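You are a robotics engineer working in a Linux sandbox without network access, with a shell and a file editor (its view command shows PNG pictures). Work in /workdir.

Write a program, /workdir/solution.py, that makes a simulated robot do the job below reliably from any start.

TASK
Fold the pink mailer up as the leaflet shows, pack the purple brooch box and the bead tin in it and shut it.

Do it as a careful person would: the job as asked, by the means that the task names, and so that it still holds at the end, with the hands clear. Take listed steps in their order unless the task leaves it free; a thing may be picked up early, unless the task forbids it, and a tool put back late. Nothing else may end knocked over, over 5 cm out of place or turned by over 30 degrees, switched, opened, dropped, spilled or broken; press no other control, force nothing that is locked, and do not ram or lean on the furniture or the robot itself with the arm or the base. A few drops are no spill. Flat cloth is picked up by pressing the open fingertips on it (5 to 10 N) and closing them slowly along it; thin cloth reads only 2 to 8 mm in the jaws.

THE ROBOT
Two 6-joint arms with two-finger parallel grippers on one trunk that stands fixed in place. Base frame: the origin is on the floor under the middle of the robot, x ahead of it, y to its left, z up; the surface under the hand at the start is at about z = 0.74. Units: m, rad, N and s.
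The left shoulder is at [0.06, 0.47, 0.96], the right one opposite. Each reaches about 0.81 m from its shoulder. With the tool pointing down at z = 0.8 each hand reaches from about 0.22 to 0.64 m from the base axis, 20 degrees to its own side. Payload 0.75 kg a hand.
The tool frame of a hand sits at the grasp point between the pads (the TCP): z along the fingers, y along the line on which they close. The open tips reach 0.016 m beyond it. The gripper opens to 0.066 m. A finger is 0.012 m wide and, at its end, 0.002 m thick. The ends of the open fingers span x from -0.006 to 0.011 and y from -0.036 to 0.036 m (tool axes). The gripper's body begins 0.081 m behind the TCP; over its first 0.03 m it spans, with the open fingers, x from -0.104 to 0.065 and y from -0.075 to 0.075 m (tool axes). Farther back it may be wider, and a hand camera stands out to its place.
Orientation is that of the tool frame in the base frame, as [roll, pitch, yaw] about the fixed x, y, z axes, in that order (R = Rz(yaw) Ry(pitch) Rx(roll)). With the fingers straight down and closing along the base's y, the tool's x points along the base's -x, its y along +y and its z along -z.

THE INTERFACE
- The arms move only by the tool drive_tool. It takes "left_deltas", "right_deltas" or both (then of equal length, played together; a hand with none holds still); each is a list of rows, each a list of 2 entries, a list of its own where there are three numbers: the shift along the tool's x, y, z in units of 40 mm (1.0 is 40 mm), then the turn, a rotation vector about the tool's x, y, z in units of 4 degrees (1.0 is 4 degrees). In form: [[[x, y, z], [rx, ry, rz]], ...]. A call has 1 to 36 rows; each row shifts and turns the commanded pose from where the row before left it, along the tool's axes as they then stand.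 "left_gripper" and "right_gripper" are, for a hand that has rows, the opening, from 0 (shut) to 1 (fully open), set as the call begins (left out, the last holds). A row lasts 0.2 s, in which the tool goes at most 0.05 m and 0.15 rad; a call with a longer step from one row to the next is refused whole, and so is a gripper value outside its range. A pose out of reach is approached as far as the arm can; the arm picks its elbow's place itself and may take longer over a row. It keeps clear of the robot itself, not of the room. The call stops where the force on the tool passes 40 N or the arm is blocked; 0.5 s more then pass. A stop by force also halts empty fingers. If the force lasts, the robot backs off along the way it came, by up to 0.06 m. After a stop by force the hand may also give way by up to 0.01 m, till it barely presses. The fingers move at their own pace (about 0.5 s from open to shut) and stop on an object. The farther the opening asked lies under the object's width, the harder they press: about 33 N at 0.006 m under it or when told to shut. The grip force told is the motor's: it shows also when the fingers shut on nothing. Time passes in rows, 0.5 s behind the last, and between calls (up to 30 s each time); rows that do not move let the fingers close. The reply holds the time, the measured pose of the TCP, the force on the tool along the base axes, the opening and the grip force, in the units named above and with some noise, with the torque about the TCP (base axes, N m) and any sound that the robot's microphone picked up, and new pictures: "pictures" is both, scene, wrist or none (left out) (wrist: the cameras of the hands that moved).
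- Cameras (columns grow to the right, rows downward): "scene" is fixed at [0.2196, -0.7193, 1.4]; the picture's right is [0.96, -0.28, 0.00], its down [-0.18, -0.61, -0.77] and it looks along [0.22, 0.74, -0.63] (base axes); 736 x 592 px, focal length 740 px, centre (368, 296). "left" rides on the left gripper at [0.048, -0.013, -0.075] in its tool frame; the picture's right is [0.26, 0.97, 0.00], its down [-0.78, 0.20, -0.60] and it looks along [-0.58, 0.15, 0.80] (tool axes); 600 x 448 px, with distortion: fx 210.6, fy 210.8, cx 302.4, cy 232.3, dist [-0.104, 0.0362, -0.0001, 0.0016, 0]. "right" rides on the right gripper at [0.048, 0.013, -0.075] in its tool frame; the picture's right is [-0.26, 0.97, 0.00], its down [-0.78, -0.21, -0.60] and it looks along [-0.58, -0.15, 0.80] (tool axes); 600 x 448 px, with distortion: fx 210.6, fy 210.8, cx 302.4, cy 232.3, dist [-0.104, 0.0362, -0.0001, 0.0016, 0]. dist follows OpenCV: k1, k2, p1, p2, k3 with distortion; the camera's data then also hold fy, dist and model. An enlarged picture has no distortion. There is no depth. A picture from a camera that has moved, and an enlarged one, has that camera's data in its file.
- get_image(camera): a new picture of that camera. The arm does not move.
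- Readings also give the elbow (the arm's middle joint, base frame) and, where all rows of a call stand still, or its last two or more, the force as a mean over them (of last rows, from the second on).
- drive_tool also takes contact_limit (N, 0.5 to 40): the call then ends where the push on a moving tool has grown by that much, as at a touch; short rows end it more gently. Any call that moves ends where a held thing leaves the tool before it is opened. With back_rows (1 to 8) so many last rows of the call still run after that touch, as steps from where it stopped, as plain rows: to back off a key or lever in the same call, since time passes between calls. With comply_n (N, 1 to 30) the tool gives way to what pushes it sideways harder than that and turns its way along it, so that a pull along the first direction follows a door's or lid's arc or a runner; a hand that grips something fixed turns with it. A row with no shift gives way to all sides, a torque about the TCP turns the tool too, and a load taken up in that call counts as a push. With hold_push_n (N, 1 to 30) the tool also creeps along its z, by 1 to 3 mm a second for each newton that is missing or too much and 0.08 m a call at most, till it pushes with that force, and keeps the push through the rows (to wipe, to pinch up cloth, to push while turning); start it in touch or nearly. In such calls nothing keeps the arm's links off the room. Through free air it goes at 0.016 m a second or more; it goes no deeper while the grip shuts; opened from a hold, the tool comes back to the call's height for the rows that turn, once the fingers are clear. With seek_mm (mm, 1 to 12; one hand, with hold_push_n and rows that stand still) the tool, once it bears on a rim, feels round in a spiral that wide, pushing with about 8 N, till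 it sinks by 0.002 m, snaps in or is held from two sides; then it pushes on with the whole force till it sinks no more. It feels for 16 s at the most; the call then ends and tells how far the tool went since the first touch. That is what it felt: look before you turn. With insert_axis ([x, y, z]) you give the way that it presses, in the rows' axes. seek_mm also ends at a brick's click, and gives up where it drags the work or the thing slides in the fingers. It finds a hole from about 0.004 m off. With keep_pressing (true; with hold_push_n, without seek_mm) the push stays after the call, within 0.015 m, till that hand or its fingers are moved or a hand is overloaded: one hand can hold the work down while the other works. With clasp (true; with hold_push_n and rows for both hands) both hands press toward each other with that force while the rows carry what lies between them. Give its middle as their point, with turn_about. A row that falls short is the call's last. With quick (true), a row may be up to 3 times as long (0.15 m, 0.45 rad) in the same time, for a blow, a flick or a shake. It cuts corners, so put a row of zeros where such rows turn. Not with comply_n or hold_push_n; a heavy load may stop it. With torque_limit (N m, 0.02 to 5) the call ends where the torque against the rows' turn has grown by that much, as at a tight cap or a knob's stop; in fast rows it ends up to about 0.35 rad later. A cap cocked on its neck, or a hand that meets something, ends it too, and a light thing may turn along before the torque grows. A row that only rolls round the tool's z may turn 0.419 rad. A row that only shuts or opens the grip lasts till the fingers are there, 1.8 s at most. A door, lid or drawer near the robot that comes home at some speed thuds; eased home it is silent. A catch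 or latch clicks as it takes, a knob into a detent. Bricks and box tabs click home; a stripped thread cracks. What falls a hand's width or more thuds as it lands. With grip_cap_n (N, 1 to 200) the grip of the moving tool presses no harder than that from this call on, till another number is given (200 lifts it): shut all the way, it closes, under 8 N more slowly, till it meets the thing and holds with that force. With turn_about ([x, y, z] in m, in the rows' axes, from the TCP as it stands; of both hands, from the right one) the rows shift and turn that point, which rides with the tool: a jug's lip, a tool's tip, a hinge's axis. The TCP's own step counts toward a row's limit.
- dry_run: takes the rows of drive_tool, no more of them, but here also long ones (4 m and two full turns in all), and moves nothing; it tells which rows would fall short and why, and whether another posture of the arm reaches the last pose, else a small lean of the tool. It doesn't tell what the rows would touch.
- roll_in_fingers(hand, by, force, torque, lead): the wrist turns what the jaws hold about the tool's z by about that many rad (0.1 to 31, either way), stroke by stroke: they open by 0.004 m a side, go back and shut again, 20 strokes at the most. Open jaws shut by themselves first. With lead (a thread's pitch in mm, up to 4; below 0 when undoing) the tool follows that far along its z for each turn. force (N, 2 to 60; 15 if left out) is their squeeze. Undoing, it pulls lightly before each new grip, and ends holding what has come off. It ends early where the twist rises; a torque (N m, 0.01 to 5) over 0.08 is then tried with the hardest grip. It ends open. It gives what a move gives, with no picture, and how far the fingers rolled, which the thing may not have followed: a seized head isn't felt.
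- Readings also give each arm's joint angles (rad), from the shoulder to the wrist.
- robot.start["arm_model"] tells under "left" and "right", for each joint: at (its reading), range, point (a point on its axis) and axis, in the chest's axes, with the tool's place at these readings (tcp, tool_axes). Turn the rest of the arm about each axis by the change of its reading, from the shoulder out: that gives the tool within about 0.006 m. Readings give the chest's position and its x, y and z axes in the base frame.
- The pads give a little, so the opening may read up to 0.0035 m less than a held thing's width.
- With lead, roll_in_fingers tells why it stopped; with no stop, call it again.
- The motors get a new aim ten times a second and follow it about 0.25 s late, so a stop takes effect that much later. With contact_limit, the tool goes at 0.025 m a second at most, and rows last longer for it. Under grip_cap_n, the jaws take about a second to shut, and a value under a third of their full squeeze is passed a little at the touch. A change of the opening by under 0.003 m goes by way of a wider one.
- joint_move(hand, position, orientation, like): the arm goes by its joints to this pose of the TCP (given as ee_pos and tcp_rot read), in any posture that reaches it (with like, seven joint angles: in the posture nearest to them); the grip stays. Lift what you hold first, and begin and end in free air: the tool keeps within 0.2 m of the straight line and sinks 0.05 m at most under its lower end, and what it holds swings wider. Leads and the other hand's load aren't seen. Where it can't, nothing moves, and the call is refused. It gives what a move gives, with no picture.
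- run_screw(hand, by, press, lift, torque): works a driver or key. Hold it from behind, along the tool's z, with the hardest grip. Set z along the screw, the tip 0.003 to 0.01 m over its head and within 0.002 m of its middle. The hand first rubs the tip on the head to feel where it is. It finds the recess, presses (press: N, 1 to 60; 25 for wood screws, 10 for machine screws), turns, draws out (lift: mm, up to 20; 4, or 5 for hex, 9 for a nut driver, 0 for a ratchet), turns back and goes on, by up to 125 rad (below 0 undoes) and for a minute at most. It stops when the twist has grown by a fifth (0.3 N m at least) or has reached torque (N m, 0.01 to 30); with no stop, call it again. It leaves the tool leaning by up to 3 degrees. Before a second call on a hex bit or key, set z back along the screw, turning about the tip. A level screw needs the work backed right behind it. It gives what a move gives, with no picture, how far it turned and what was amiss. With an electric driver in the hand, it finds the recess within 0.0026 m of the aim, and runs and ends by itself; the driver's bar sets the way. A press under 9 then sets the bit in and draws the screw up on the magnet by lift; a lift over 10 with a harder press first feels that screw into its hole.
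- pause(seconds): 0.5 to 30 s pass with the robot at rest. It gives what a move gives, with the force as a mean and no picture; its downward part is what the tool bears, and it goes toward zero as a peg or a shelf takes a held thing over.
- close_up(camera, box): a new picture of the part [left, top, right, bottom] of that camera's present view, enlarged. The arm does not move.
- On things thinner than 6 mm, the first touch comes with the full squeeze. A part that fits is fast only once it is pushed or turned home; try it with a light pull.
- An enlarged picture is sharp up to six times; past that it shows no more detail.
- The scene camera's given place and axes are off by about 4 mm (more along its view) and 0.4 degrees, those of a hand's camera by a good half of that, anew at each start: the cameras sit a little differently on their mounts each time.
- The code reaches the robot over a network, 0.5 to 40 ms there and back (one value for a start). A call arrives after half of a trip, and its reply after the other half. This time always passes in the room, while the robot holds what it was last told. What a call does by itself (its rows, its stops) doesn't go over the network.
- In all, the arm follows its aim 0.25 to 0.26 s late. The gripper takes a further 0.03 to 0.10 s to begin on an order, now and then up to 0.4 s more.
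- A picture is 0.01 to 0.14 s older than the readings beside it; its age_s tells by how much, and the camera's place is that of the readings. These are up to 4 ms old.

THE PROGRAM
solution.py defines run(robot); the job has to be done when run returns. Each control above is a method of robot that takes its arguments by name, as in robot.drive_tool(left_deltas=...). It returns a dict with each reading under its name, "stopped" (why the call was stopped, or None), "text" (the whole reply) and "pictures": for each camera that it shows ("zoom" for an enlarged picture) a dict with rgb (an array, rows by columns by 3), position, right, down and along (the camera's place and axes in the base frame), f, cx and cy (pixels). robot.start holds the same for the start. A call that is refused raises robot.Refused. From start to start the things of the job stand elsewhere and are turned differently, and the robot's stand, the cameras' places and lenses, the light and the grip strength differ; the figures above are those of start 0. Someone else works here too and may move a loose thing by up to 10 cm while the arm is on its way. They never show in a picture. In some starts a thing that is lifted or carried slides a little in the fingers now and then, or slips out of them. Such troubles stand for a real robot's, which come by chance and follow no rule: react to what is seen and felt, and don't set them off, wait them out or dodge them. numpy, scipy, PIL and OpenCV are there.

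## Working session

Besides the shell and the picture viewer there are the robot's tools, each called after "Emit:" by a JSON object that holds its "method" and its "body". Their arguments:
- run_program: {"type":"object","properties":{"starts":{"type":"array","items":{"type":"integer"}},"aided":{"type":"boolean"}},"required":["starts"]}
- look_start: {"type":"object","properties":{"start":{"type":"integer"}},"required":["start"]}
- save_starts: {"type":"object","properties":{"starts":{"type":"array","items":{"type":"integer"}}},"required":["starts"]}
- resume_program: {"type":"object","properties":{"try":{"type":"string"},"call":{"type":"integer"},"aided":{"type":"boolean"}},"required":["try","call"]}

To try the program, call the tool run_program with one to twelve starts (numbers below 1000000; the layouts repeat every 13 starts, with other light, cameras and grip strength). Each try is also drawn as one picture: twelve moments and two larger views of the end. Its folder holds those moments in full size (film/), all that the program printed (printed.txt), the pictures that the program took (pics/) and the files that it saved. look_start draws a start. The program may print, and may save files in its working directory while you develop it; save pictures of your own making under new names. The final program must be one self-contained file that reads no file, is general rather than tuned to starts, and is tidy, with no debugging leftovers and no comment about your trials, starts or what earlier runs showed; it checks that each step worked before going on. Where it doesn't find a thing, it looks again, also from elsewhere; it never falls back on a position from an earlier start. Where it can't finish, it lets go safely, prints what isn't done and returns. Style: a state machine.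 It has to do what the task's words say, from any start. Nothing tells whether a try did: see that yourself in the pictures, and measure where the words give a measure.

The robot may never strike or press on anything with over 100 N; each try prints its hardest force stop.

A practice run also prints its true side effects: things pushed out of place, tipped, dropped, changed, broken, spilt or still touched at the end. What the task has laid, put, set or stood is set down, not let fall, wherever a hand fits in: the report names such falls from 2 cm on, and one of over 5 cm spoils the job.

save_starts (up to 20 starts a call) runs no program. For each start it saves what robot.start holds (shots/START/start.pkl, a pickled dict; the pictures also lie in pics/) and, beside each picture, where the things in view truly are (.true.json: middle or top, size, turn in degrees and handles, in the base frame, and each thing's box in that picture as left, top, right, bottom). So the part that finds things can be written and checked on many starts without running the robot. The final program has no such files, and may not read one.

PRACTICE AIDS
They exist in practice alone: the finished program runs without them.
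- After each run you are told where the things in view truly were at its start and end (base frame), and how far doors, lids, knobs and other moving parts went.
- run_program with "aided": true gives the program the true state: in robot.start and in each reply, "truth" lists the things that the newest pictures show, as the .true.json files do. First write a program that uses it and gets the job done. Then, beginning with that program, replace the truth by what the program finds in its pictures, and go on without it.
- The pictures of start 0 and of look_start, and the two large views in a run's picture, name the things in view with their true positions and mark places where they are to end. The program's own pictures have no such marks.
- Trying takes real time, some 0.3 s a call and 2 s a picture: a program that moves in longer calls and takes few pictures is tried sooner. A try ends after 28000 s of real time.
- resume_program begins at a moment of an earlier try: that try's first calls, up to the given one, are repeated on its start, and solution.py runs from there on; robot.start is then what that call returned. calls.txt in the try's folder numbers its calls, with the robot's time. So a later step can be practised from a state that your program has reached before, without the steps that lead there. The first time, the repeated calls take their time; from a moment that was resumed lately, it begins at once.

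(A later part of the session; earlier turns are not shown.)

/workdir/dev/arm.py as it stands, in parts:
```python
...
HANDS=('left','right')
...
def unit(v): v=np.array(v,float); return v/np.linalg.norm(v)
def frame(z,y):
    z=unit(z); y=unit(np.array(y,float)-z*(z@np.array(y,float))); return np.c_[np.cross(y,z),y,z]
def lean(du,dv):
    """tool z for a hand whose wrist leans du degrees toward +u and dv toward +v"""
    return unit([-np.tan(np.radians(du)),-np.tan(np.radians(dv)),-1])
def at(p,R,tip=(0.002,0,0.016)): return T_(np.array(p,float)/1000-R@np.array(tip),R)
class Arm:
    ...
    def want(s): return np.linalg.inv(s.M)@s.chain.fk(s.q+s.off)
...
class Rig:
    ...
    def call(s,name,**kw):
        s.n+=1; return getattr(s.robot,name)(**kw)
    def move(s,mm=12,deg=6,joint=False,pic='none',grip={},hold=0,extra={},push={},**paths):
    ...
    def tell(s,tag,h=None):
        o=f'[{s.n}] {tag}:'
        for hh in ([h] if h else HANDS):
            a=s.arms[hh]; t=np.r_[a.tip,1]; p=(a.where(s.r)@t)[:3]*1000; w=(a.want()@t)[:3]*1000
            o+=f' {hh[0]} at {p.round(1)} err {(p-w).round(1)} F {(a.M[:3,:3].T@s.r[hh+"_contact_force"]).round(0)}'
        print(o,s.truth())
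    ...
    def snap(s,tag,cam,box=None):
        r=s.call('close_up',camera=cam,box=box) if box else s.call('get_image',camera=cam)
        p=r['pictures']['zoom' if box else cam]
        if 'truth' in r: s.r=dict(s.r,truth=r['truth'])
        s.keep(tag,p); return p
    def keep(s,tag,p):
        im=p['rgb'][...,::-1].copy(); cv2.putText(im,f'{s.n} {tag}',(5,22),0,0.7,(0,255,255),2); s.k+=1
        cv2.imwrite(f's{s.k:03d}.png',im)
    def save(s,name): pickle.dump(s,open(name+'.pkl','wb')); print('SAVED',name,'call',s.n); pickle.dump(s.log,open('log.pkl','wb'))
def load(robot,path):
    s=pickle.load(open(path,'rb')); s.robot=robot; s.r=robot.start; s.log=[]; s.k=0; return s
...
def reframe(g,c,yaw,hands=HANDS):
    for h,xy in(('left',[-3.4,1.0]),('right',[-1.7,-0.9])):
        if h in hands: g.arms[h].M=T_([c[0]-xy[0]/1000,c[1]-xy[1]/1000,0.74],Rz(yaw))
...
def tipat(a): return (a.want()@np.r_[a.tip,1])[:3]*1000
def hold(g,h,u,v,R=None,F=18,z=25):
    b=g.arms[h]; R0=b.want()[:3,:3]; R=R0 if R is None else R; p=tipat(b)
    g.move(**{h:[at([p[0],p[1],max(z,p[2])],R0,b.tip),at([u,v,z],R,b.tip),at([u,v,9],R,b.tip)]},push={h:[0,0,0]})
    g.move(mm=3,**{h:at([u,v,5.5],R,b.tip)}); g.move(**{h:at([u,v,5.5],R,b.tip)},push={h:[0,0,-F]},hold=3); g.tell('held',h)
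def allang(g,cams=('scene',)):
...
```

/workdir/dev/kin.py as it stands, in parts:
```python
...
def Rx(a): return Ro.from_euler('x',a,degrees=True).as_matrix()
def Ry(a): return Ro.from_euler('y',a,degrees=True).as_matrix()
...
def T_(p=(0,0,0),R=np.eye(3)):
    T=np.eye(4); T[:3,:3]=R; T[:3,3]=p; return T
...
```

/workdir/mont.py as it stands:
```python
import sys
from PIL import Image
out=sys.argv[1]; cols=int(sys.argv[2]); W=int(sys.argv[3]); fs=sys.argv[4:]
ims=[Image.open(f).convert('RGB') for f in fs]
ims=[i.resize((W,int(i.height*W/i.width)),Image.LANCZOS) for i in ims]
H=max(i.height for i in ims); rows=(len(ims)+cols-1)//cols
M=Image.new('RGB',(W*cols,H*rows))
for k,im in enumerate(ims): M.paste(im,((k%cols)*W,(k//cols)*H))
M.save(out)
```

Emit:
{"method": "resume_program", "body": {"try": "015_start11", "call": 24, "aided": true}}

```text
start 11: the program ran to its end; ended at 70 s after 23 calls; force stops 0; side effects: order box is still touched; picture: runs/016_start11/film.png
truly, at the start (base frame, m): pink mailer middle [0.304, 0.0, 0.741], turned -88.0 degrees; purple brooch box middle [0.402, 0.331, 0.749], turned -103.0 degrees; pink mailer inside top [0.308, 0.001, 0.743], turned -88.0 degrees; bead tin middle [0.474, -0.226, 0.748], turned 56.0 degrees; pink mailer right outer wall middle [0.31, -0.128, 0.741], turned to 0.0 degrees (shut 90.0, open 0.0); pink mailer right wall top middle [0.311, -0.162, 0.741], turned to 0.0 degrees (shut 90.0, open 0.0); pink mailer right back ear middle [0.4, -0.118, 0.741], turned to 0.0 degrees (shut 90.0, open 0.0); pink mailer right inner wall middle [0.313, -0.196, 0.741], turned to 0.0 degrees (shut 90.0, open 0.0); pink mailer right front ear middle [0.219, -0.126, 0.741], turned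 to -0.0 degrees (shut 90.0, open 0.0); pink mailer left back ear middle [0.39, 0.126, 0.741], turned to 0.0 degrees (shut 90.0, open 0.0); pink mailer left inner wall middle [0.296, 0.196, 0.741], turned to 0.0 degrees (shut 90.0, open 0.0); pink mailer left wall top middle [0.297, 0.163, 0.741], turned to 0.0 degrees (shut 90.0, open 0.0); pink mailer back wall middle [0.397, 0.004, 0.741], turned to -0.0 degrees (shut 90.0, open 0.0); pink mailer left outer wall middle [0.299, 0.129, 0.741], turned to 0.0 degrees (shut 90.0, open 0.0); pink mailer right lid wing middle [0.493, -0.101, 0.741], turned to 0.0 degrees (shut 90.0, open 0.0); pink mailer front wall middle [0.213, -0.004, 0.741], turned to 0.0 degrees (shut 90.0, open 0.0)
truly, at the end (base frame, m): pink mailer middle [0.308, 0.0, 0.741], turned -90.0 degrees; purple brooch box middle [0.402, 0.331, 0.749], turned -103.0 degrees; pink mailer inside top [0.312, 0.0, 0.743], turned -90.0 degrees; bead tin middle [0.474, -0.226, 0.748], turned 56.0 degrees; pink mailer right outer wall middle [0.308, -0.129, 0.742], turned to 0.1 degrees (shut 90.0, open 0.0); pink mailer left back ear middle [0.398, 0.098, 0.769], turned to 85.1 degrees (shut 90.0, open 0.0); pink mailer right back ear middle [0.399, -0.122, 0.742], turned to 0.1 degrees (shut 90.0, open 0.0); pink mailer right wall top middle [0.309, -0.163, 0.742], turned to -0.0 degrees (shut 90.0, open 0.0); pink mailer back wall middle [0.4, 0.001, 0.741], turned to 0.0 degrees (shut 90.0, open 0.0); pink mailer left wall top middle [0.307, 0.163, 0.742], turned to -0.0 degrees (shut 90.0, open 0.0); pink mailer left inner wall middle [0.307, 0.196, 0.742], turned to -0.0 degrees (shut 90.0, open 0.0); pink mailer left outer wall middle [0.307, 0.129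, 0.742], turned to 0.1 degrees (shut 90.0, open 0.0); pink mailer left lid wing middle [0.491, 0.111, 0.742], turned to 0.2 degrees (shut 90.0, open 0.0); pink mailer right front ear middle [0.218, -0.123, 0.742], turned to 0.1 degrees (shut 90.0, open 0.0); pink mailer front wall middle [0.216, 0.0, 0.742], turned to 0.0 degrees (shut 90.0, open 0.0); pink mailer right inner wall middle [0.309, -0.196, 0.742], turned to -0.0 degrees (shut 90.0, open 0.0)
truly, parts that move: pink mailer right outer wall turns from 90 (shut) to 0 (open) degrees: 0 at the start, 0 to 0.1 on the way, 0.1 at the end; pink mailer right wall top turns from 90 (shut) to 0 (open) degrees: 0 at the start, 0 to 0 on the way, -0 at the end; pink mailer right back ear turns from 90 (shut) to 0 (open) degrees: 0 at the start, 0 to 0.1 on the way, 0.1 at the end; pink mailer right inner wall turns from 90 (shut) to 0 (open) degrees: 0 at the start, 0 to 0 on the way, -0 at the end; pink mailer right front ear turns from 90 (shut) to 0 (open) degrees: -0 at the start, -0 to 0.1 on the way, 0.1 at the end; pink mailer left back ear turns from 90 (shut) to 0 (open) degrees: 0 at the start, 0 to 169.2 on the way, 85.1 at the end; pink mailer left inner wall turns from 90 (shut) to 0 (open) degrees: 0 at the start, 0 to 0 on the way, -0 at the end; pink mailer left wall top turns from 90 (shut) to 0 (open) degrees: 0 at the start, 0 to 0 on the way, -0 at the end
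[27] held: r at [59.1 10.1  5.4] err [-0.9  0.1 -0.1] F [ 6. -4. 27.]  M=[0.304, 0.0, 0.741],-88.0,0 lbe=36
in M=([0.304, 0.0, 0.741], -88.0, 0) lbe=35.5
[31] in: l at [-104.8  101.5    2.8] err [-1.8 -0.  -0.2] F [-6. -6.  6.]  M=[0.304, 0.0, 0.741],-88.0,0 lbe=36
under M=([0.308, 0.0, 0.741], -90.0, 0) lbe=66.1 bw=3.5
[34] under: l at [-94.1 106.3   9.2] err [-12.1   6.6  -5.4] F [ -6.   2. -12.]  M=[0.308, 0.0, 0.741],-90.0,0 lbe=66 bw=4
35 M=([0.308, 0.0, 0.741], -90.0, 0) lbe=104.5 bw=1.2 l=-1.1
[37] 35: l at [-85.5  99.4  28.9] err [-3.5  5.2  3. ] F [ 4. 10. -9.]  M=[0.308, 0.0, 0.741],-90.0,0 lbe=104 bw=1 l=-1
55 M=([0.308, 0.0, 0.741], -90.0, 0) lbe=102.5 bw=0.8 l=-1.1
[41] 55: l at [-84.6  88.2  39. ] err [-2.6  3.7  3.2] F [ 4.  9. -9.]  M=[0.308, 0.0, 0.741],-90.0,0 lbe=102 bw=1 l=-1
down M=([0.308, 0.0, 0.741], -90.0, 0) lbe=169.2
[44] down: l at [-78.   99.    7.7] err [ 4.  -2.4  2.6] F [-4. -6.  7.]  M=[0.308, 0.0, 0.741],-90.0,0 lbe=169
out M=([0.308, 0.0, 0.741], -90.0, 0) lbe=85.1
[47] out: l at [-170.4  101.7   10.5] err [4.6 0.3 5.4] F [  3.   7. -10.]  M=[0.308, 0.0, 0.741],-90.0,0 lbe=85
SAVED a call 47
```

```bash
cd /workdir; cat > solution.py <<'EOF'
import sys
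sys.path.insert(0,'/workdir/dev')
from arm import *
def about(p,R): p=np.array(p,float)/1000; return T_(p-R@p,R)
def run(robot):
    g=load(robot,'/workdir/runs/015_start11/wing.pkl'); h='left'
    reframe(g,(0.305,0.000),-88)
    a=g.arms[h]; n=np.array([-1,0,0.])
    def T(tag): print(tag,allang(g,('scene',h))); g.tell(tag,h)
    hinge,L,v=86.5,52.8,196
    R=frame(lean(-45,0),n); a.tip=(0.002,0.033,0.016)
    P=lambda r,th,dz=2.5: at([-(hinge+r*np.cos(np.radians(th))),v,r*np.sin(np.radians(th))+dz],R,a.tip)
    g.move(left=[P(L+8,0,70),P(L+8,0,10)],grip={h:1}); g.move(mm=3,left=[P(L+6,0),P(L-12,0)])
    g.move(mm=5,left=[P(L-12,t) for t in (15,30,45,60,70)]); g.call('pause',seconds=4)
    g.move(mm=5,left=[P(L-12,t) for t in (55,40,30)])
    a.tip=(0.002,0,0.016)
    def G(e,th=0,r=25): return about([0,61.5,1.4],Rx(th))@about([-hinge,0,1.4],Ry(e))@at([-hinge-r,v,1.4],frame([1,0,0],[0,0,-1]),a.tip)
    g.move(left=G(38,r=30),grip={h:0.4}); g.move(left=G(38),grip={h:0},hold=3); T('gripped'); print(g.r['left_width'])
    hold(g,'right',60,10)
    g.save('g')
    g.move(mm=8,left=[G(38,t) for t in (10,20,30)]); T('30')
    g.move(mm=8,left=[G(e,t) for e,t in ((34,40),(30,50),(26,60),(22,70),(18,80),(14,90))]); g.call('pause',seconds=6); T('90')
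    g.save('u')
    g.move(mm=8,left=[G(e,t) for e,t in ((18,80),(22,70),(26,60),(30,50))]); T('50')
    g.move(left=G(30,50),grip={h:1},hold=3); T('open')
    g.move(left=G(30,50,70)); T('away')
    g.call('pause',seconds=15); T('later')
    g.save('a')
EOF
```

```text
(no output)
```

Emit:
{"method": "resume_program", "body": {"try": "015_start11", "call": 45, "aided": true}}

```text
start 11: the program ran to its end; ended at 135 s after 31 calls; force stops 0; side effects: order box is still touched; picture: runs/017_start11/film.png
truly, at the start (base frame, m): pink mailer middle [0.304, 0.0, 0.741], turned -88.0 degrees; purple brooch box middle [0.402, 0.331, 0.749], turned -103.0 degrees; pink mailer inside top [0.308, 0.001, 0.743], turned -88.0 degrees; bead tin middle [0.474, -0.226, 0.748], turned 56.0 degrees; pink mailer right outer wall middle [0.31, -0.128, 0.741], turned to 0.0 degrees (shut 90.0, open 0.0); pink mailer right wall top middle [0.311, -0.162, 0.741], turned to 0.0 degrees (shut 90.0, open 0.0); pink mailer right back ear middle [0.4, -0.118, 0.741], turned to 0.0 degrees (shut 90.0, open 0.0); pink mailer right inner wall middle [0.313, -0.196, 0.741], turned to 0.0 degrees (shut 90.0, open 0.0); pink mailer right front ear middle [0.219, -0.126, 0.741], turned to -0.0 degrees (shut 90.0, open 0.0); pink mailer left back ear middle [0.39, 0.126, 0.741], turned to 0.0 degrees (shut 90.0, open 0.0); pink mailer left inner wall middle [0.296, 0.196, 0.741], turned to 0.0 degrees (shut 90.0, open 0.0); pink mailer left wall top middle [0.297, 0.163, 0.741], turned to 0.0 degrees (shut 90.0, open 0.0); pink mailer back wall middle [0.397, 0.004, 0.741], turned to -0.0 degrees (shut 90.0, open 0.0); pink mailer left outer wall middle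 [0.299, 0.129, 0.741], turned to 0.0 degrees (shut 90.0, open 0.0); pink mailer right lid wing middle [0.493, -0.101, 0.741], turned to 0.0 degrees (shut 90.0, open 0.0); pink mailer front wall middle [0.213, -0.004, 0.741], turned to 0.0 degrees (shut 90.0, open 0.0)
truly, at the end (base frame, m): pink mailer middle [0.305, 0.0, 0.741], turned -88.0 degrees; purple brooch box middle [0.402, 0.331, 0.749], turned -103.0 degrees; pink mailer inside top [0.309, 0.001, 0.743], turned -88.0 degrees; bead tin middle [0.474, -0.226, 0.748], turned 56.0 degrees; pink mailer right outer wall middle [0.309, -0.128, 0.742], turned to 0.8 degrees (shut 90.0, open 0.0); pink mailer left lid wing middle [0.455, 0.11, 0.823], turned to 33.0 degrees (shut 90.0, open 0.0); pink mailer right back ear middle [0.394, -0.12, 0.758], turned to 0.1 degrees (shut 90.0, open 0.0); pink mailer right wall top middle [0.31, -0.162, 0.742], turned to -0.0 degrees (shut 90.0, open 0.0); pink mailer back wall middle [0.392, 0.003, 0.759], turned to 33.9 degrees (shut 90.0, open 0.0); pink mailer right front ear middle [0.218, -0.124, 0.742], turned to 1.2 degrees (shut 90.0, open 0.0); pink mailer left back ear middle [0.379, 0.12, 0.771], turned to 35.4 degrees (shut 90.0, open 0.0); pink mailer front wall middle [0.214, -0.002, 0.742], turned to 0.0 degrees (shut 90.0, open 0.0); pink mailer right inner wall middle [0.311, -0.196, 0.743], turned to -0.0 degrees (shut 90.0, open 0.0); pink mailer right lid wing middle [0.469, -0.105, 0.813], turned to -1.4 degrees (shut 90.0, open 0.0); pink mailer lid middle [0.465, 0.005, 0.813], turned to 4.5 degrees (shut 90.0, open 0.0); pink mailer left wall top middle [0.301, 0.163, 0.742], turned to -0.0 degrees (shut 90.0, open 0.0)
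truly, parts that move: pink mailer right outer wall turns from 90 (shut) to 0 (open) degrees: 0 at the start, 0 to 1.2 on the way, 0.8 at the end; pink mailer right wall top turns from 90 (shut) to 0 (open) degrees: 0 at the start, 0 to 0 on the way, -0 at the end; pink mailer right back ear turns from 90 (shut) to 0 (open) degrees: 0 at the start, 0 to 0.1 on the way, 0.1 at the end; pink mailer right inner wall turns from 90 (shut) to 0 (open) degrees: 0 at the start, 0 to 0 on the way, -0 at the end; pink mailer right front ear turns from 90 (shut) to 0 (open) degrees: -0 at the start, -0 to 1.2 on the way, 1.2 at the end; pink mailer left back ear turns from 90 (shut) to 0 (open) degrees: 0 at the start, 0 to 35.5 on the way, 35.4 at the end; pink mailer left inner wall turns from 90 (shut) to 0 (open) degrees: 0 at the start, 0 to 0 on the way, -0 at the end; pink mailer left wall top turns from 90 (shut) to 0 (open) degrees: 0 at the start, 0 to 0 on the way, -0 at the end
gripped M=([0.305, 0.001, 0.742], -89.0, 0) llw=36.8 lbe=35.4
[54] gripped: l at [-106.7  194.9   20.1] err [-0.5 -1.1  3.3] F [-12. -15.  13.]  M=[0.305, 0.001, 0.742],-89.0,0 llw=37 lbe=35
0.0018
[57] held: r at [60.  10.8  5.4] err [ 0.   0.8 -0.1] F [ 8. -5. 24.]  M=[0.306, -0.001, 0.741],-89.0,0 llw=37 lbe=35
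SAVED g call 57
30 M=([0.304, -0.001, 0.741], -89.0, 0) llw=39.3 bw=25.3 lbe=35.4 l=3.8
[60] 30: l at [-106.1  169.    79. ] err [ 0.1 -1.3 -3. ] F [  7.  11. -13.]  M=[0.304, -0.001, 0.741],-89.0,0 llw=39 bw=25 lbe=35 l=4
90 M=([0.3, 0.001, 0.742], -86.0, 1) llw=15.8 row=0.9 bw=70.6 lbe=35.4 l=17.4 rlw=-12.2
[64] 90: l at [-117.1   66.   132.5] err [-6.3 10.6 -3.4] F [0. 6. 2.]  M=[0.3, 0.001, 0.742],-86.0,1 llw=16 row=1 bw=71 lbe=35 rfe=1 l=17 rlw=-12
SAVED u call 64
50 M=([0.305, 0.0, 0.742], -88.0, 0) llw=31.4 row=1.2 bw=46.6 lbe=35.4 rfe=1.2 l=3.3 rlw=-1.4
[67] 50: l at [-109.4  137.   111.5] err [-1.2 -1.4 -0.9] F [ -2.  -3. -13.]  M=[0.305, 0.0, 0.742],-88.0,0 llw=31 row=1 bw=47 lbe=35 rfe=1 l=3 rlw=-1
open M=([0.305, 0.0, 0.741], -89.0, 0) llw=33.0 row=0.8 bw=33.9 lbe=35.4 rfe=1.2 l=4.5 rlw=-1.4
[70] open: l at [-107.9  138.8  117.1] err [0.3 0.4 4.6] F [-0. -0. -7.]  M=[0.305, 0.0, 0.741],-89.0,0 llw=33 row=1 bw=34 lbe=35 rfe=1 l=4 rlw=-1
away M=([0.305, 0.0, 0.741], -89.0, 0) row=0.8 llw=33.0 bw=33.9 rfe=1.2 lbe=35.4 rlw=-1.4 l=4.5
[73] away: l at [-145.2  121.6  129.8] err [1.9 0.5 2.8] F [ 5.  7. -8.]  M=[0.305, 0.0, 0.741],-89.0,0 row=1 llw=33 bw=34 rfe=1 lbe=35 rlw=-1 l=4
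later M=([0.305, 0.0, 0.741], -88.0, 0) row=0.8 llw=33.0 bw=33.9 rfe=1.2 lbe=35.4 rlw=-1.4 l=4.5
[76] later: l at [-145.2  121.6  129.8] err [1.9 0.5 2.8] F [ 5.  7. -8.]  M=[0.305, 0.0, 0.741],-88.0,0 row=1 llw=33 bw=34 rfe=1 lbe=35 rlw=-1 l=4
SAVED a call 76
```

```bash
cd /workdir; python3 mont.py v/m17.png 3 640 runs/017_start11/s001.png runs/017_start11/s003.png runs/017_start11/s005.png runs/017_start11/s006.png runs/017_start11/s011.png runs/017_start11/s012.png
```

```text
(no output)
```

View /workdir/v/m17.png

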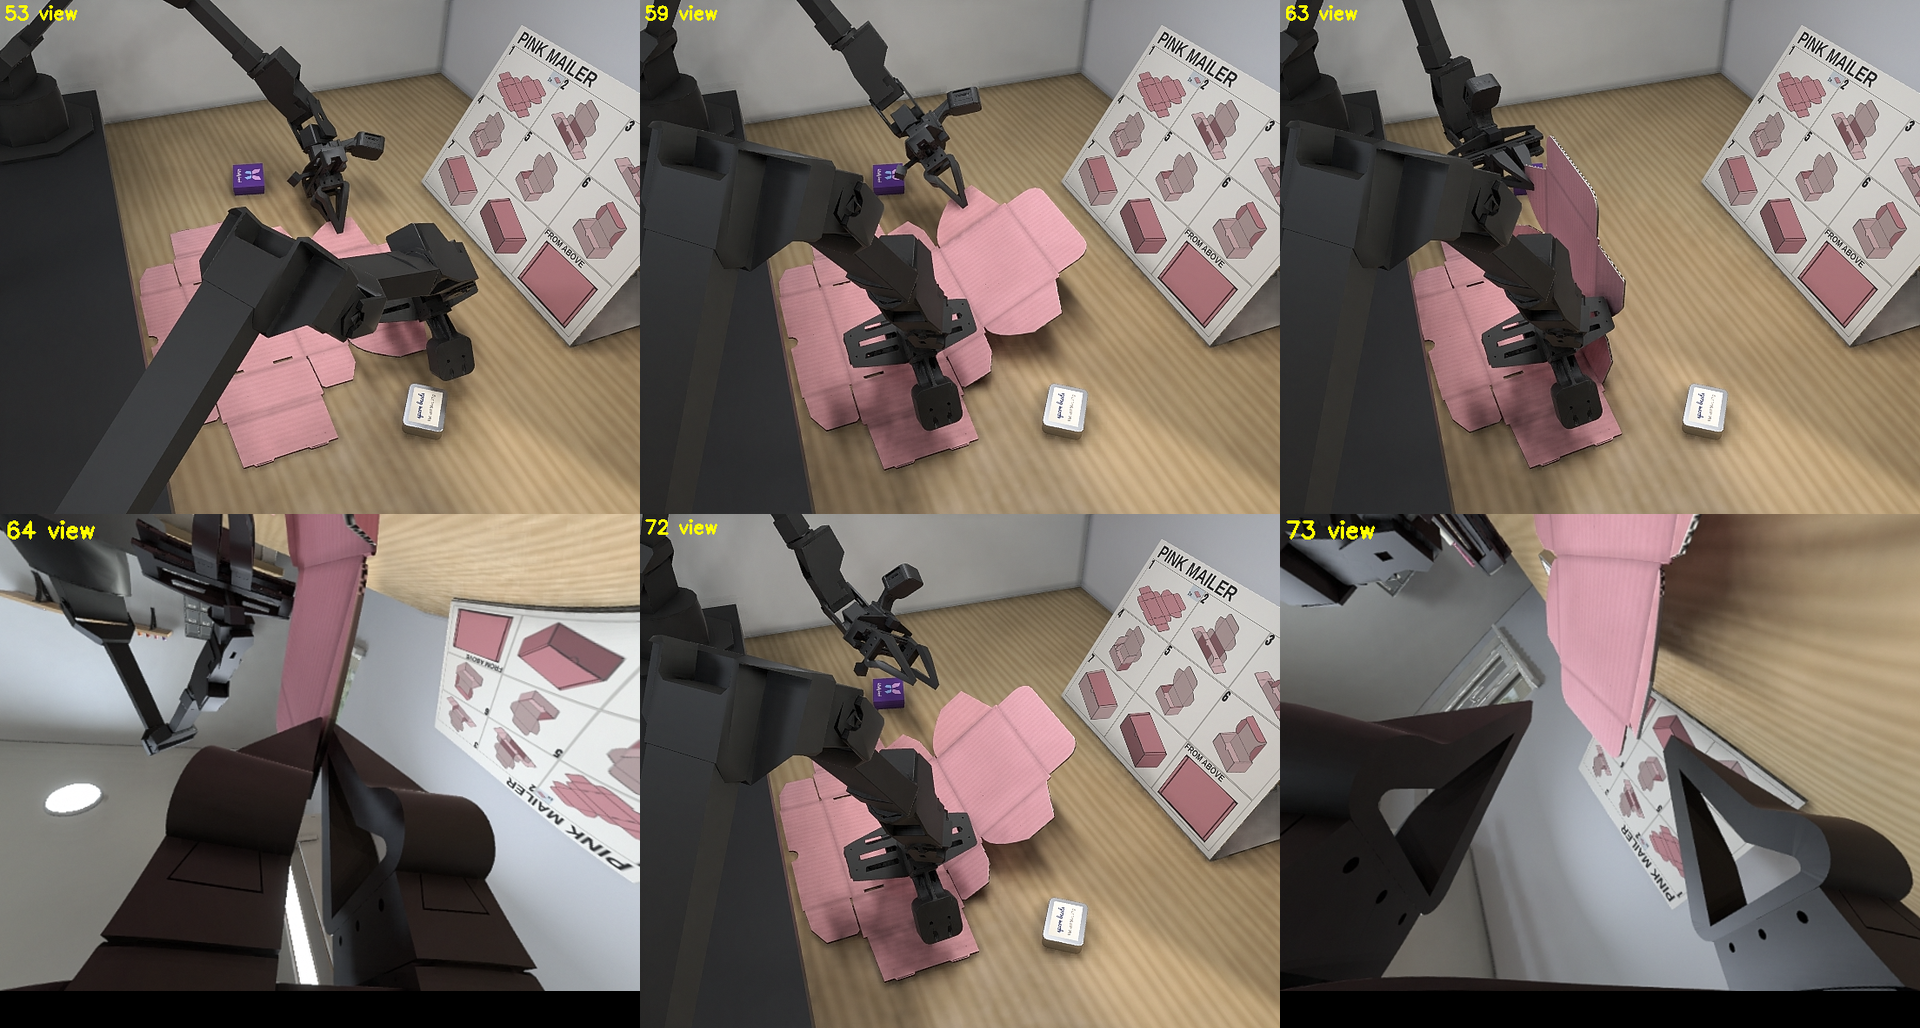

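```bash
cd /workdir; ls v runs/002_start0 runs/002_start0/pics | head -80
```

```text
runs/002_start0:
calls.txt
film
film.png
pics
printed.txt
solution.py

runs/002_start0/pics:
000_left.json
000_left.png
000_right.json
000_right.png
000_scene.json
000_scene.png
001_zoom.json
001_zoom.png
002_zoom.json
002_zoom.png
003_zoom.json
003_zoom.png
004_zoom.json
004_zoom.png
005_zoom.json
005_zoom.png
006_zoom.json
006_zoom.png
007_zoom.json
007_zoom.png
008_zoom.json
008_zoom.png
009_zoom.json
009_zoom.png
010_zoom.json
010_zoom.png
011_zoom.json
011_zoom.png

v:
a.png
g0.png
g1.png
g2.png
g3.png
g4.png
g5.png
g6.png
g7.png
leaf.png
m10.png
m11.png
m17.png
rect.png
starts.png
```

View /workdir/v/leaf.png

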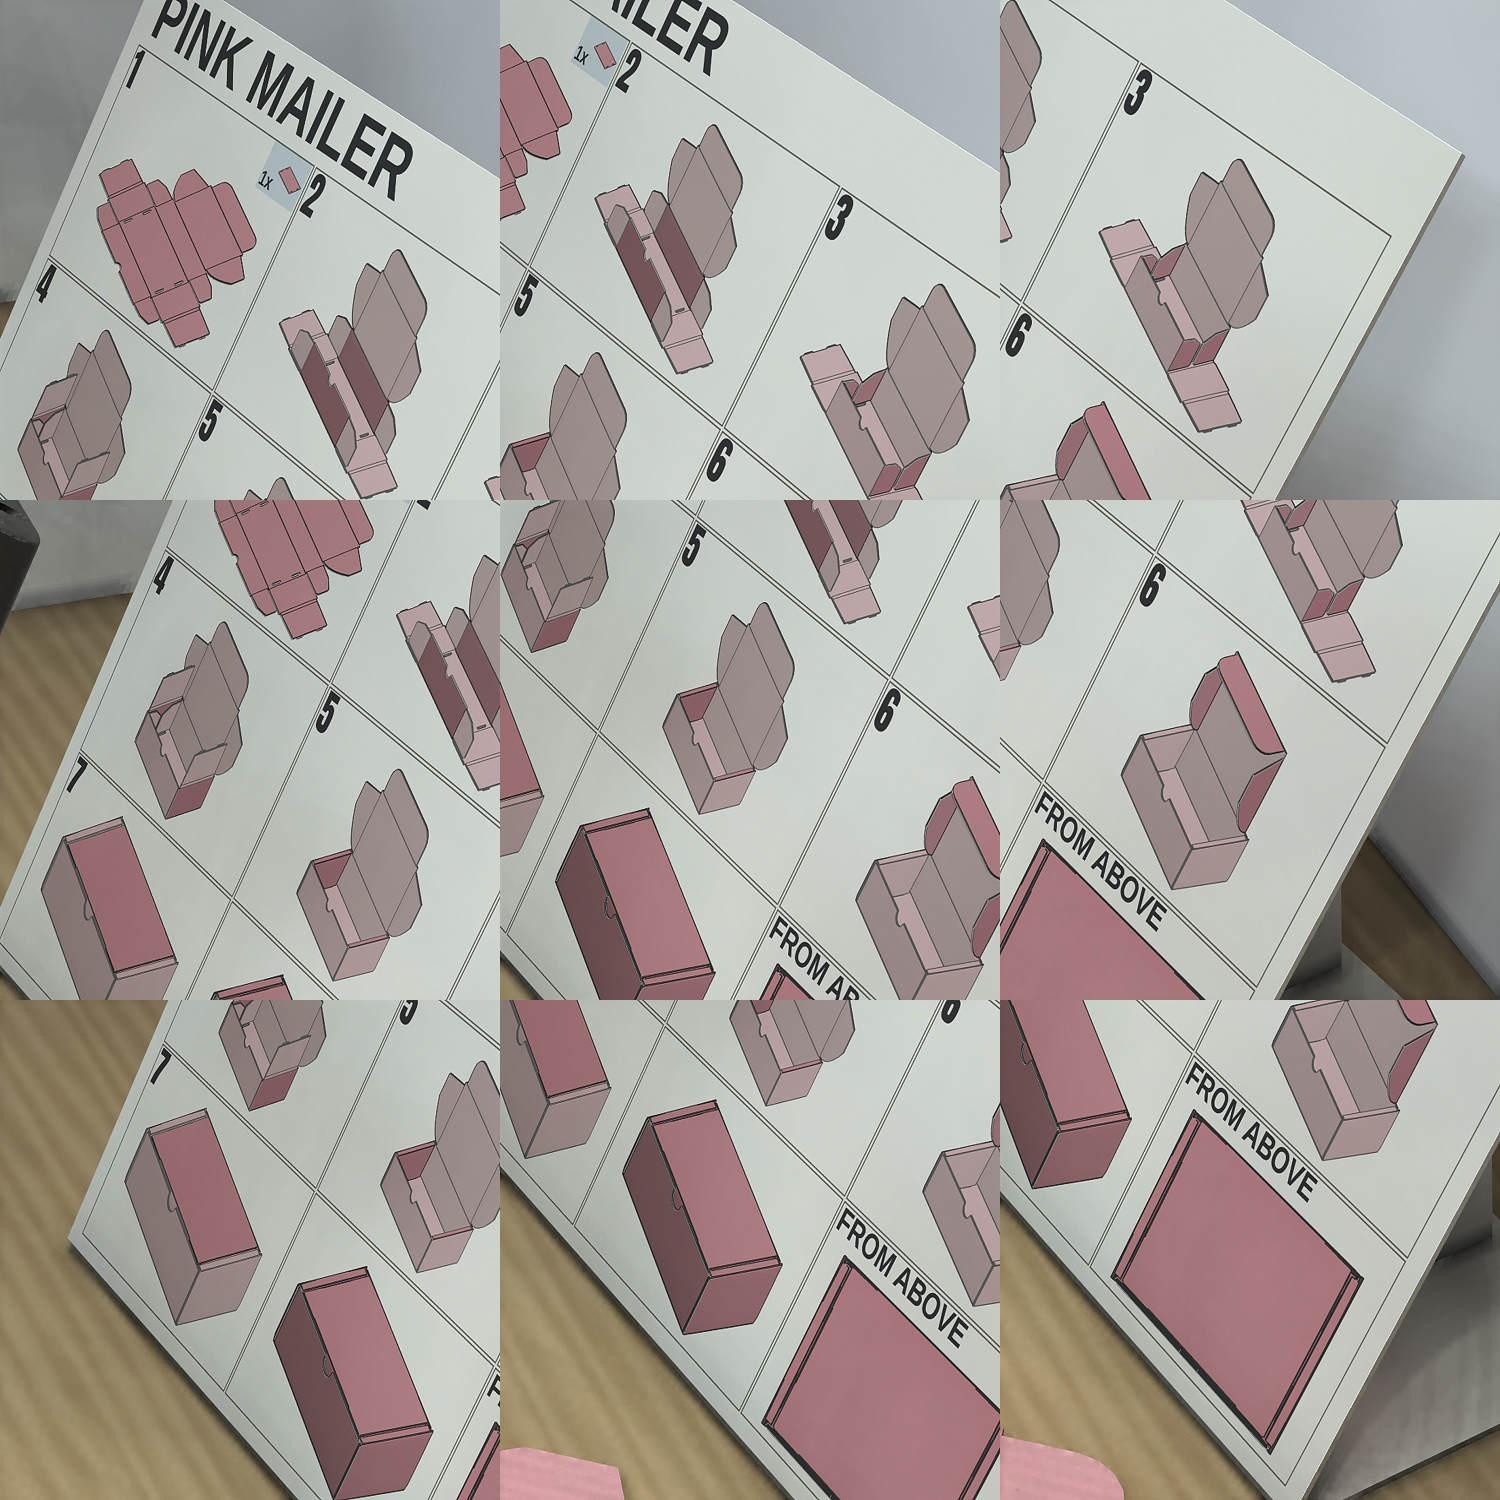

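```bash
cd /workdir; cat > dev/st.py <<'EOF'
from arm import *
U,V,Z=np.eye(3)
sin=lambda a: np.sin(np.radians(a)); cos=lambda a: np.cos(np.radians(a))
HAND={-1:'left',1:'right'}
MID=(0.002,0,0.016)
def about(p,R): p=np.array(p,float)/1000; return T_(p-R@p,R)
def tool(back,cam):
    z=-unit(back); x=unit(np.array(cam,float)-z*(z@np.array(cam,float))); return np.c_[x,np.cross(z,x),z]
def finger(R,d,w=0.066): return (0.002,np.sign(R[:,1]@d)*w/2,0.016)
def locate(g):
    o={}
    for c in ('scene',)+HANDS:
        g.snap('view',c)
        for t in g.r.get('truth',[]):
            if 'now' in t: o[''.join(w[0] for w in t['name'].split()[2:])]=t['now']
            if t['name']=='pink mailer': o['M']=(t['centre'],t['yaw'],t.get('tilt'))
        if 'M' in o: break
    reframe(g,o['M'][0],o['M'][1]); print(f'[{g.n}]',' '.join(f'{k}={v}' for k,v in o.items() if k=='M' or abs(v)>0.7)); return o
def show(g,tag,cams=('scene',)): print(tag,allang(g,cams)); g.tell('   ')
def lift(g,h,z=60):
    a=g.arms[h]; T=a.want().copy(); T[2,3]+=max(0,z-tipat(a)[2])/1000; g.move(**{h:T},push={h:[0,0,0]})
def press(g,h,p,R,F=18,z=25,grip=0):
    b=g.arms[h]; b.tip=MID; u,v=p
    g.move(**{h:[at([u,v,z],R),at([u,v,10],R)]},push={h:[0,0,0]},grip={h:grip})
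    g.move(mm=3,**{h:at([u,v,5.5],R)}); g.move(**{h:at([u,v,5.5],R)},push={h:[0,0,-F]},hold=3)
def pry(g,h,o,n,L,cam,F=7,top=50,wait=4):
    a=g.arms[h]; R=tool(n*sin(6)+Z*cos(6),cam); a.tip=finger(R,n)
    d=lambda th: n*cos(th)+Z*sin(th)
    P=lambda r,th,dz=0.7: at(o+r*d(th)+Z*dz,R,a.tip)
    g.move(**{h:[P(L+4,0,80),P(L+3.5,0,8)]},grip={h:1}); g.move(mm=3,**{h:P(L+3.5,0)}); g.tell('down',h)
    g.move(**{h:P(L,0)},push={h:-F*n},hold=3); g.tell('pushed')
    g.move(mm=14,**{h:[P(L,t) for t in np.r_[3,np.linspace(10,top,4)]]},push={h:-F*d(top/2)},pic='wrist'); g.keep('up',g.r['pictures'][h]); g.tell('up',h)
    g.call('pause',seconds=wait)
    g.move(**{h:P(L+14,top)},push={h:0*n},hold=1)
def back_wall(g,s,top=140):
    h=HAND[s]; k=HAND[-s]; a=g.arms[h]; n=s*U; v=176
    press(g,k,(-s*60,196),tool(-n*sin(35)+Z*cos(35),n))
    pry(g,h,np.array([s*86.5,196,0]),n,52.8,-V,top=55); locate(g)
    lift(g,k,25); press(g,k,(-s*140,-20),tool(-n*sin(35)+Z*cos(35),-V),F=25); locate(g)
    a.tip=MID
    def G(e,th=0,r=15): return about([0,61.5,1.4],Rx(th))@about([s*86.5,0,1.4],Ry(-s*e))@at([s*(86.5+r),v,1.4],tool(n,-V))
    g.move(**{h:G(32,r=75)},grip={h:0.45}); g.move(mm=8,**{h:G(32)}); g.move(**{h:G(32)},grip={h:0},hold=3); show(g,'gripped'); print(g.r[h+'_width'])
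    g.save('g')
    E=lambda t: np.interp(t,[0,90,140],[32,5,-8])
    g.move(mm=10,**{h:[G(E(t),t) for t in range(10,71,10)]}); show(g,'70',('scene',h))
    g.move(mm=10,**{h:[G(E(t),t) for t in range(80,top+1,10)]}); show(g,'top',('scene',h))
    g.call('pause',seconds=4)
    g.move(mm=10,**{h:[G(E(t),t) for t in range(top-10,79,-10)]})
    g.move(**{h:G(E(80),80)},grip={h:0.6},hold=3); g.move(**{h:G(E(80),80,75)}); show(g,'free',('scene',h))
EOF
cat > solution.py <<'EOF'
import sys
sys.path.insert(0,'/workdir/dev')
from st import *
def run(robot):
    g=load(robot,'/workdir/runs/008_start11/a.pkl')
    locate(g); lift(g,'right',25)
    back_wall(g,-1)
    g.save('a')
EOF
```

```text
(no output)
```

Emit:
{"method": "resume_program", "body": {"try": "008_start11", "call": 3, "aided": true}}

```text
start 11: the program crashed; ended at 48 s after 24 calls; force stops 0; side effects: order box right side is still touched; picture: runs/018_start11/film.png
truly, at the start (base frame, m): pink mailer middle [0.304, 0.0, 0.741], turned -88.0 degrees; purple brooch box middle [0.402, 0.331, 0.749], turned -103.0 degrees; pink mailer inside top [0.308, 0.001, 0.743], turned -88.0 degrees; bead tin middle [0.474, -0.226, 0.748], turned 56.0 degrees; pink mailer right outer wall middle [0.31, -0.128, 0.741], turned to 0.0 degrees (shut 90.0, open 0.0); pink mailer right wall top middle [0.311, -0.162, 0.741], turned to 0.0 degrees (shut 90.0, open 0.0); pink mailer right back ear middle [0.4, -0.118, 0.741], turned to 0.0 degrees (shut 90.0, open 0.0); pink mailer right inner wall middle [0.313, -0.196, 0.741], turned to 0.0 degrees (shut 90.0, open 0.0); pink mailer right front ear middle [0.219, -0.126, 0.741], turned to -0.0 degrees (shut 90.0, open 0.0); pink mailer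 left back ear middle [0.39, 0.126, 0.741], turned to 0.0 degrees (shut 90.0, open 0.0); pink mailer left inner wall middle [0.296, 0.196, 0.741], turned to 0.0 degrees (shut 90.0, open 0.0); pink mailer left wall top middle [0.297, 0.163, 0.741], turned to 0.0 degrees (shut 90.0, open 0.0); pink mailer back wall middle [0.397, 0.004, 0.741], turned to -0.0 degrees (shut 90.0, open 0.0); pink mailer left outer wall middle [0.299, 0.129, 0.741], turned to 0.0 degrees (shut 90.0, open 0.0); pink mailer right lid wing middle [0.493, -0.101, 0.741], turned to 0.0 degrees (shut 90.0, open 0.0); pink mailer front wall middle [0.213, -0.004, 0.741], turned to 0.0 degrees (shut 90.0, open 0.0)
truly, at the end (base frame, m): pink mailer middle [0.305, 0.0, 0.742], turned -88.0 degrees; purple brooch box middle [0.402, 0.331, 0.749], turned -103.0 degrees; pink mailer inside top [0.309, 0.0, 0.743], turned -88.0 degrees; bead tin middle [0.474, -0.226, 0.748], turned 56.0 degrees; pink mailer right outer wall middle [0.31, -0.129, 0.741], turned to -0.1 degrees (shut 90.0, open 0.0); pink mailer right wall top middle [0.311, -0.162, 0.741], turned to 1.2 degrees (shut 90.0, open 0.0); pink mailer right inner wall middle [0.312, -0.196, 0.742], turned to -0.0 degrees (shut 90.0, open 0.0); pink mailer right front ear middle [0.219, -0.125, 0.742], turned to 0.0 degrees (shut 90.0, open 0.0); pink mailer right back ear middle [0.4, -0.119, 0.742], turned to 0.1 degrees (shut 90.0, open 0.0); pink mailer left back ear middle [0.391, 0.126, 0.742], turned to 0.0 degrees (shut 90.0, open 0.0); pink mailer left lid wing middle [0.485, 0.116, 0.744], turned to 7.1 degrees (shut 90.0, open 0.0); pink mailer left outer wall middle [0.301, 0.129, 0.742], turned to 0.0 degrees (shut 90.0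, open 0.0); pink mailer left wall top middle [0.299, 0.163, 0.742], turned to -0.0 degrees (shut 90.0, open 0.0); pink mailer back wall middle [0.397, 0.004, 0.742], turned to -0.0 degrees (shut 90.0, open 0.0); pink mailer front wall middle [0.213, -0.003, 0.742], turned to 0.0 degrees (shut 90.0, open 0.0); pink mailer left inner wall middle [0.298, 0.196, 0.742], turned to -0.0 degrees (shut 90.0, open 0.0)
truly, parts that move: pink mailer right outer wall turns from 90 (shut) to 0 (open) degrees: 0 at the start, -0.1 to 0 on the way, -0.1 at the end; pink mailer right wall top turns from 90 (shut) to 0 (open) degrees: 0 at the start, 0 to 1.2 on the way, 1.2 at the end; pink mailer right back ear turns from 90 (shut) to 0 (open) degrees: 0 at the start, 0 to 0.1 on the way, 0.1 at the end; pink mailer right inner wall turns from 90 (shut) to 0 (open) degrees: 0 at the start, 0 to 0 on the way, -0 at the end; pink mailer right front ear turns from 90 (shut) to 0 (open) degrees: -0 at the start, -0 to -0 on the way, 0 at the end; pink mailer left back ear turns from 90 (shut) to 0 (open) degrees: 0 at the start, 0 to 0 on the way, 0 at the end; pink mailer left inner wall turns from 90 (shut) to 0 (open) degrees: 0 at the start, 0 to 0 on the way, -0 at the end; pink mailer left wall top turns from 90 (shut) to 0 (open) degrees: 0 at the start, 0 to 0 on the way, -0 at the end
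[4] M=([0.306, 0.002, 0.741], -88.0, 0)
[10] down: l at [-144.7  194.1    1.8] err [-1.9 -1.9  1.1] F [-5. -7. 11.]  M=[0.306, 0.001, 0.742],-87.0,0
[11] pushed: l at [-136.7  195.9    1.5] err [ 2.6 -0.1  0.8] F [-22. -19.  10.] r at [ 57.7 198.    5.4] err [-2.3  2.  -0.1] F [ 4. -5. 23.]  M=[0.306, 0.001, 0.742],-88.0,0
[12] up: l at [-93.9 178.6  40.5] err [ 22.8 -17.4  -3.4] F [-11. -14.   1.]  M=[0.306, 0.001, 0.742],-88.0,0 llw=8
[15] M=([0.306, 0.001, 0.742], -88.0, 0) llw=8.0
[20] M=([0.305, 0.0, 0.741], -88.0, 0) rwt=1.0 llw=8.0
gripped M=([0.305, 0.0, 0.742], -88.0, 0) llw=7.1 rwt=1.0
[24]    : l at [-104.7  188.    19.3] err [-5.5 12.   9.9] F [-11. -15.  22.] r at [137.7 -17.5   3.1] err [-1.3  1.5 -2.4] F [ 1. -4. 27.]  M=[0.305, 0.0, 0.742],-88.0,0 llw=7 rwt=1
0.0
SAVED g call 24
70 M=([0.305, 0.0, 0.742], -88.0, 0) rwt=1.2 llw=7.1
[27]    : l at [-98.5  99.6 114.5] err [2.8 1.6 4.5] F [ 3.  5. -7.] r at [137.6 -17.8   3.2] err [-1.4  1.2 -2.3] F [ 1. -5. 28.]  M=[0.305, 0.0, 0.742],-88.0,0 rwt=1 llw=7
Traceback (most recent call last):
  File "solution.py", line 7, in run
    back_wall(g,-1)
    ~~~~~~~~~^^^^^^
  File "/workdir/dev/st.py", line 46, in back_wall
    g.move(mm=10,**{h:[G(E(t),t) for t in range(80,top+1,10)]}); show(g,'top',('scene',h))
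    ~~~~~~^^^^^^^^^^^^^^^^^^^^^^^^^^^^^^^^^^^^^^^^^^^^^^^^^^^^^
  File "/workdir/dev/arm.py", line 48, in move
    q=s.arms[h].solve(lerp(A,B,k/n),q); Q[h].append(q)
  File "/workdir/dev/arm.py", line 23, in solve
    if e>1e-4 or np.any(q<s.chain.rng[:,0]) or np.any(q>s.chain.rng[:,1]): raise ValueError(f'{s.name} out of reach {np.degrees(q).round(0)} {e:.4f}')
                                                                           ^^^^^^^^^^^^^^^^^^^^^^^^^^^^^^^^^^^^^^^^^^^^^^^^^^^^^^^^^^^^^^^^^^^^^^^^^^^
ValueError: left out of reach [  30.   41.  126.  123.   83. -179.] 0.0000
```

```bash
cd /workdir; cat > dev/k1.py <<'EOF'
from st import *
g=pickle.load(open('/workdir/runs/008_start11/a.pkl','rb'))
a=g.arms['left']; print(np.degrees(a.chain.rng).round(0).tolist())
s=-1; n=s*U; v=186
def G(e,th=0,r=15): return about([0,61.5,1.4],Rx(th))@about([s*86.5,0,1.4],Ry(-s*e))@at([s*(86.5+r),v,1.4],tool(n,-V))
for c in ((0.305,0),(0.305,-0.06),(0.33,-0.1)):
  reframe(g,c,-90)
  for q0 in ([40,25,90,60,60,-60],[40,25,90,-100,-40,100]):
    q=np.radians(q0); print(c)
    for t in (0,30,60,90,120,140):
        e=np.interp(t,[0,90,140],[35,5,-10]); q,err=a.chain.ik(a.M@G(e,t),q); print('  ',t,np.degrees(q).round(0),round(err,4))
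EOF
cd dev; python3 k1.py
```

```text
[[-175.0, 175.0], [-104.0, 70.0], [2.0, 178.0], [-175.0, 175.0], [-105.0, 126.0], [-175.0, 175.0]]
(0.305, 0)
   0 [ 24.  53.  85.  79.  50. -36.] 0.0
   30 [ 25.  43. 104. 111.  52. -90.] 0.0
   60 [  27.   39.  116.  125.   68. -131.] 0.0
   90 [  28.   40.  123.  122.   80. -165.] 0.0
   120 [  31.   40.  128.  116.   82. -199.] 0.0
   140 [  33.   40.  131.  116.   78. -222.] 0.0
(0.305, 0)
   0 [  24.   53.   85. -101.  -50.  144.] 0.0
   30 [ 25.  43. 104. -69. -52.  91.] 0.0
   60 [ 27.  39. 116. -56. -68.  49.] 0.0
   90 [ 28.  39. 123. -58. -80.  15.] 0.0
   120 [ 31.  40. 128. -64. -82. -19.] 0.0
   140 [ 33.  40. 131. -64. -78. -42.] 0.0
(0.305, -0.06)
   0 [ 30.  57.  76.  78.  46. -28.] 0.0
   30 [ 32.  46.  97. 115.  46. -86.] 0.0
   60 [  35.   42.  109.  131.   62. -129.] 0.0
   90 [  37.   42.  115.  129.   75. -163.] 0.0
   120 [  39.   42.  120.  124.   78. -195.] 0.0
   140 [  42.   42.  123.  123.   74. -217.] 0.0
(0.305, -0.06)
   0 [  30.   57.   76. -102.  -46.  152.] 0.0
   30 [ 32.  46.  97. -65. -46.  94.] 0.0
   60 [ 35.  42. 109. -49. -62.  51.] 0.0
   90 [ 37.  42. 115. -51. -75.  17.] 0.0
   120 [ 39.  42. 120. -56. -78. -15.] 0.0
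   140 [ 42.  42. 123. -57. -74. -37.] 0.0
(0.33, -0.1)
   0 [ 33.  64.  59.  71.  47. -15.] 0.0
   30 [ 35.  51.  84. 110.  42. -77.] 0.0
   60 [  37.   46.   98.  130.   57. -124.] 0.0
   90 [  39.   45.  105.  130.   70. -158.] 0.0
   120 [  42.   45.  110.  125.   73. -189.] 0.0
   140 [  44.   45.  113.  123.   69. -211.] 0.0
(0.33, -0.1)
   0 [  33.   64.   59. -109.  -47.  165.] 0.0
   30 [ 35.  51.  84. -70. -42. 103.] 0.0
   60 [ 37.  46.  98. -50. -57.  56.] 0.0
   90 [ 39.  45. 105. -50. -70.  22.] 0.0
   120 [ 42.  45. 110. -55. -73.  -9.] 0.0
   140 [ 44.  45. 113. -57. -69. -31.] 0.0
```

```bash
cd /workdir; python3 - <<'EOF'
s=open('dev/st.py').read()
s=s[:s.index('def pry')]+'''
def pry(g,h,o,n,L,cam,F=7,top=20,wait=5):
    a=g.arms[h]; R=tool(n*sin(6)+Z*cos(6),cam); a.tip=finger(R,n)
    d=lambda th: n*cos(th)+Z*sin(th)
    P=lambda r,th,dz=0.7: at(o+r*d(th)+Z*dz,R,a.tip)
    g.move(**{h:[P(L+4,0,80),P(L+3.5,0,8)]},grip={h:1}); g.move(mm=3,**{h:P(L+3.5,0)}); g.tell('down',h)
    g.move(**{h:P(L,0)},push={h:-F*n-2*Z},hold=3); g.tell('pushed')
    g.move(mm=14,**{h:[P(L,t) for t in np.linspace(0,top,5)[1:]]},push={h:-F*d(top/2)},pic='wrist'); g.keep('up',g.r['pictures'][h]); g.tell('up',h)
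    g.call('pause',seconds=wait)
    g.move(**{h:P(L+14,top)},push={h:0*n},hold=1)
def scoop(g,h,o,n,L,cam,tilt=48,depth=13):
    a=g.arms[h]; R=tool(n*sin(tilt)+Z*cos(tilt),cam); a.tip=finger(R,n)
    P=lambda th,r=L-depth,dz=2.5: at(o+r*(n*cos(th)+Z*sin(th))+Z*dz,R,a.tip)
    g.move(**{h:[P(0,L+12,30),P(0,L+8,9)]},grip={h:1}); g.move(mm=3,**{h:[P(0,L+6),P(0)]}); g.tell('under',h)
    return P
def back_wall(g,s,top=80):
    h=HAND[s]; k=HAND[-s]; a=g.arms[h]; n=s*U; v=190
    press(g,k,(-s*60,196),tool(-n*sin(35)+Z*cos(35),n))
    o=np.array([s*86.5,196,0]); pry(g,h,o,n,52.8,-V); locate(g)
    P=scoop(g,h,o,n,52.8,-V); g.move(mm=5,**{h:[P(15),P(30)]})
    a.tip=MID
    def G(e,th=0,r=20): return about([0,61.5,1.4],Rx(th))@about([s*86.5,0,1.4],Ry(-s*e))@at([s*(86.5+r),v,1.4],tool(n,-V))
    g.move(**{h:G(36,r=30)},grip={h:0.4}); g.move(**{h:G(36)},grip={h:0},hold=3); print(g.r[h+'_width'])
    lift(g,k,25); press(g,k,(-s*140,-20),tool(-n*sin(35)+Z*cos(35),-V),F=20); locate(g)
    g.save('g')
    E=lambda t: np.interp(t,[0,80],[36,8])
    g.move(mm=10,**{h:[G(E(t),t) for t in range(10,top+1,10)]}); show(g,'top',('scene',h))
    g.call('pause',seconds=2)
    g.move(mm=10,**{h:[G(8,t) for t in range(top-10,49,-10)]})
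    g.move(**{h:G(8,45)},grip={h:0.6},hold=2); g.move(**{h:G(8,45,75)}); locate(g)
def over_back(g,s,top=138):
    h=HAND[s]; a=g.arms[h]; a.tip=MID
    R=tool([s*0.72,0.52,0.46],-Z)
    P=lambda th,u=75,r=48: at([s*u,61.5+r*cos(th),r*sin(th)],R)
    g.move(**{h:[P(20,200,100),P(15,150,75)]},grip={h:0}); g.move(mm=8,**{h:P(18)}); show(g,'behind')
    g.move(mm=8,**{h:[P(t) for t in range(30,91,15)]}); show(g,'90')
    g.move(mm=8,**{h:[P(t) for t in np.linspace(90,top-3,5)]}); show(g,'top'); g.call('pause',seconds=6)
    g.move(mm=8,**{h:[P(t) for t in np.linspace(top,60,6)]+[P(50,170,80)]}); locate(g)
'''
open('dev/st.py','w').write(s)
EOF
cat > solution.py <<'EOF'
import sys
sys.path.insert(0,'/workdir/dev')
from st import *
def run(robot):
    g=load(robot,'/workdir/runs/008_start11/a.pkl')
    locate(g); lift(g,'right',25)
    back_wall(g,-1)
    g.save('a')
    over_back(g,-1)
    g.save('b')
EOF
```

```text
(no output)
```

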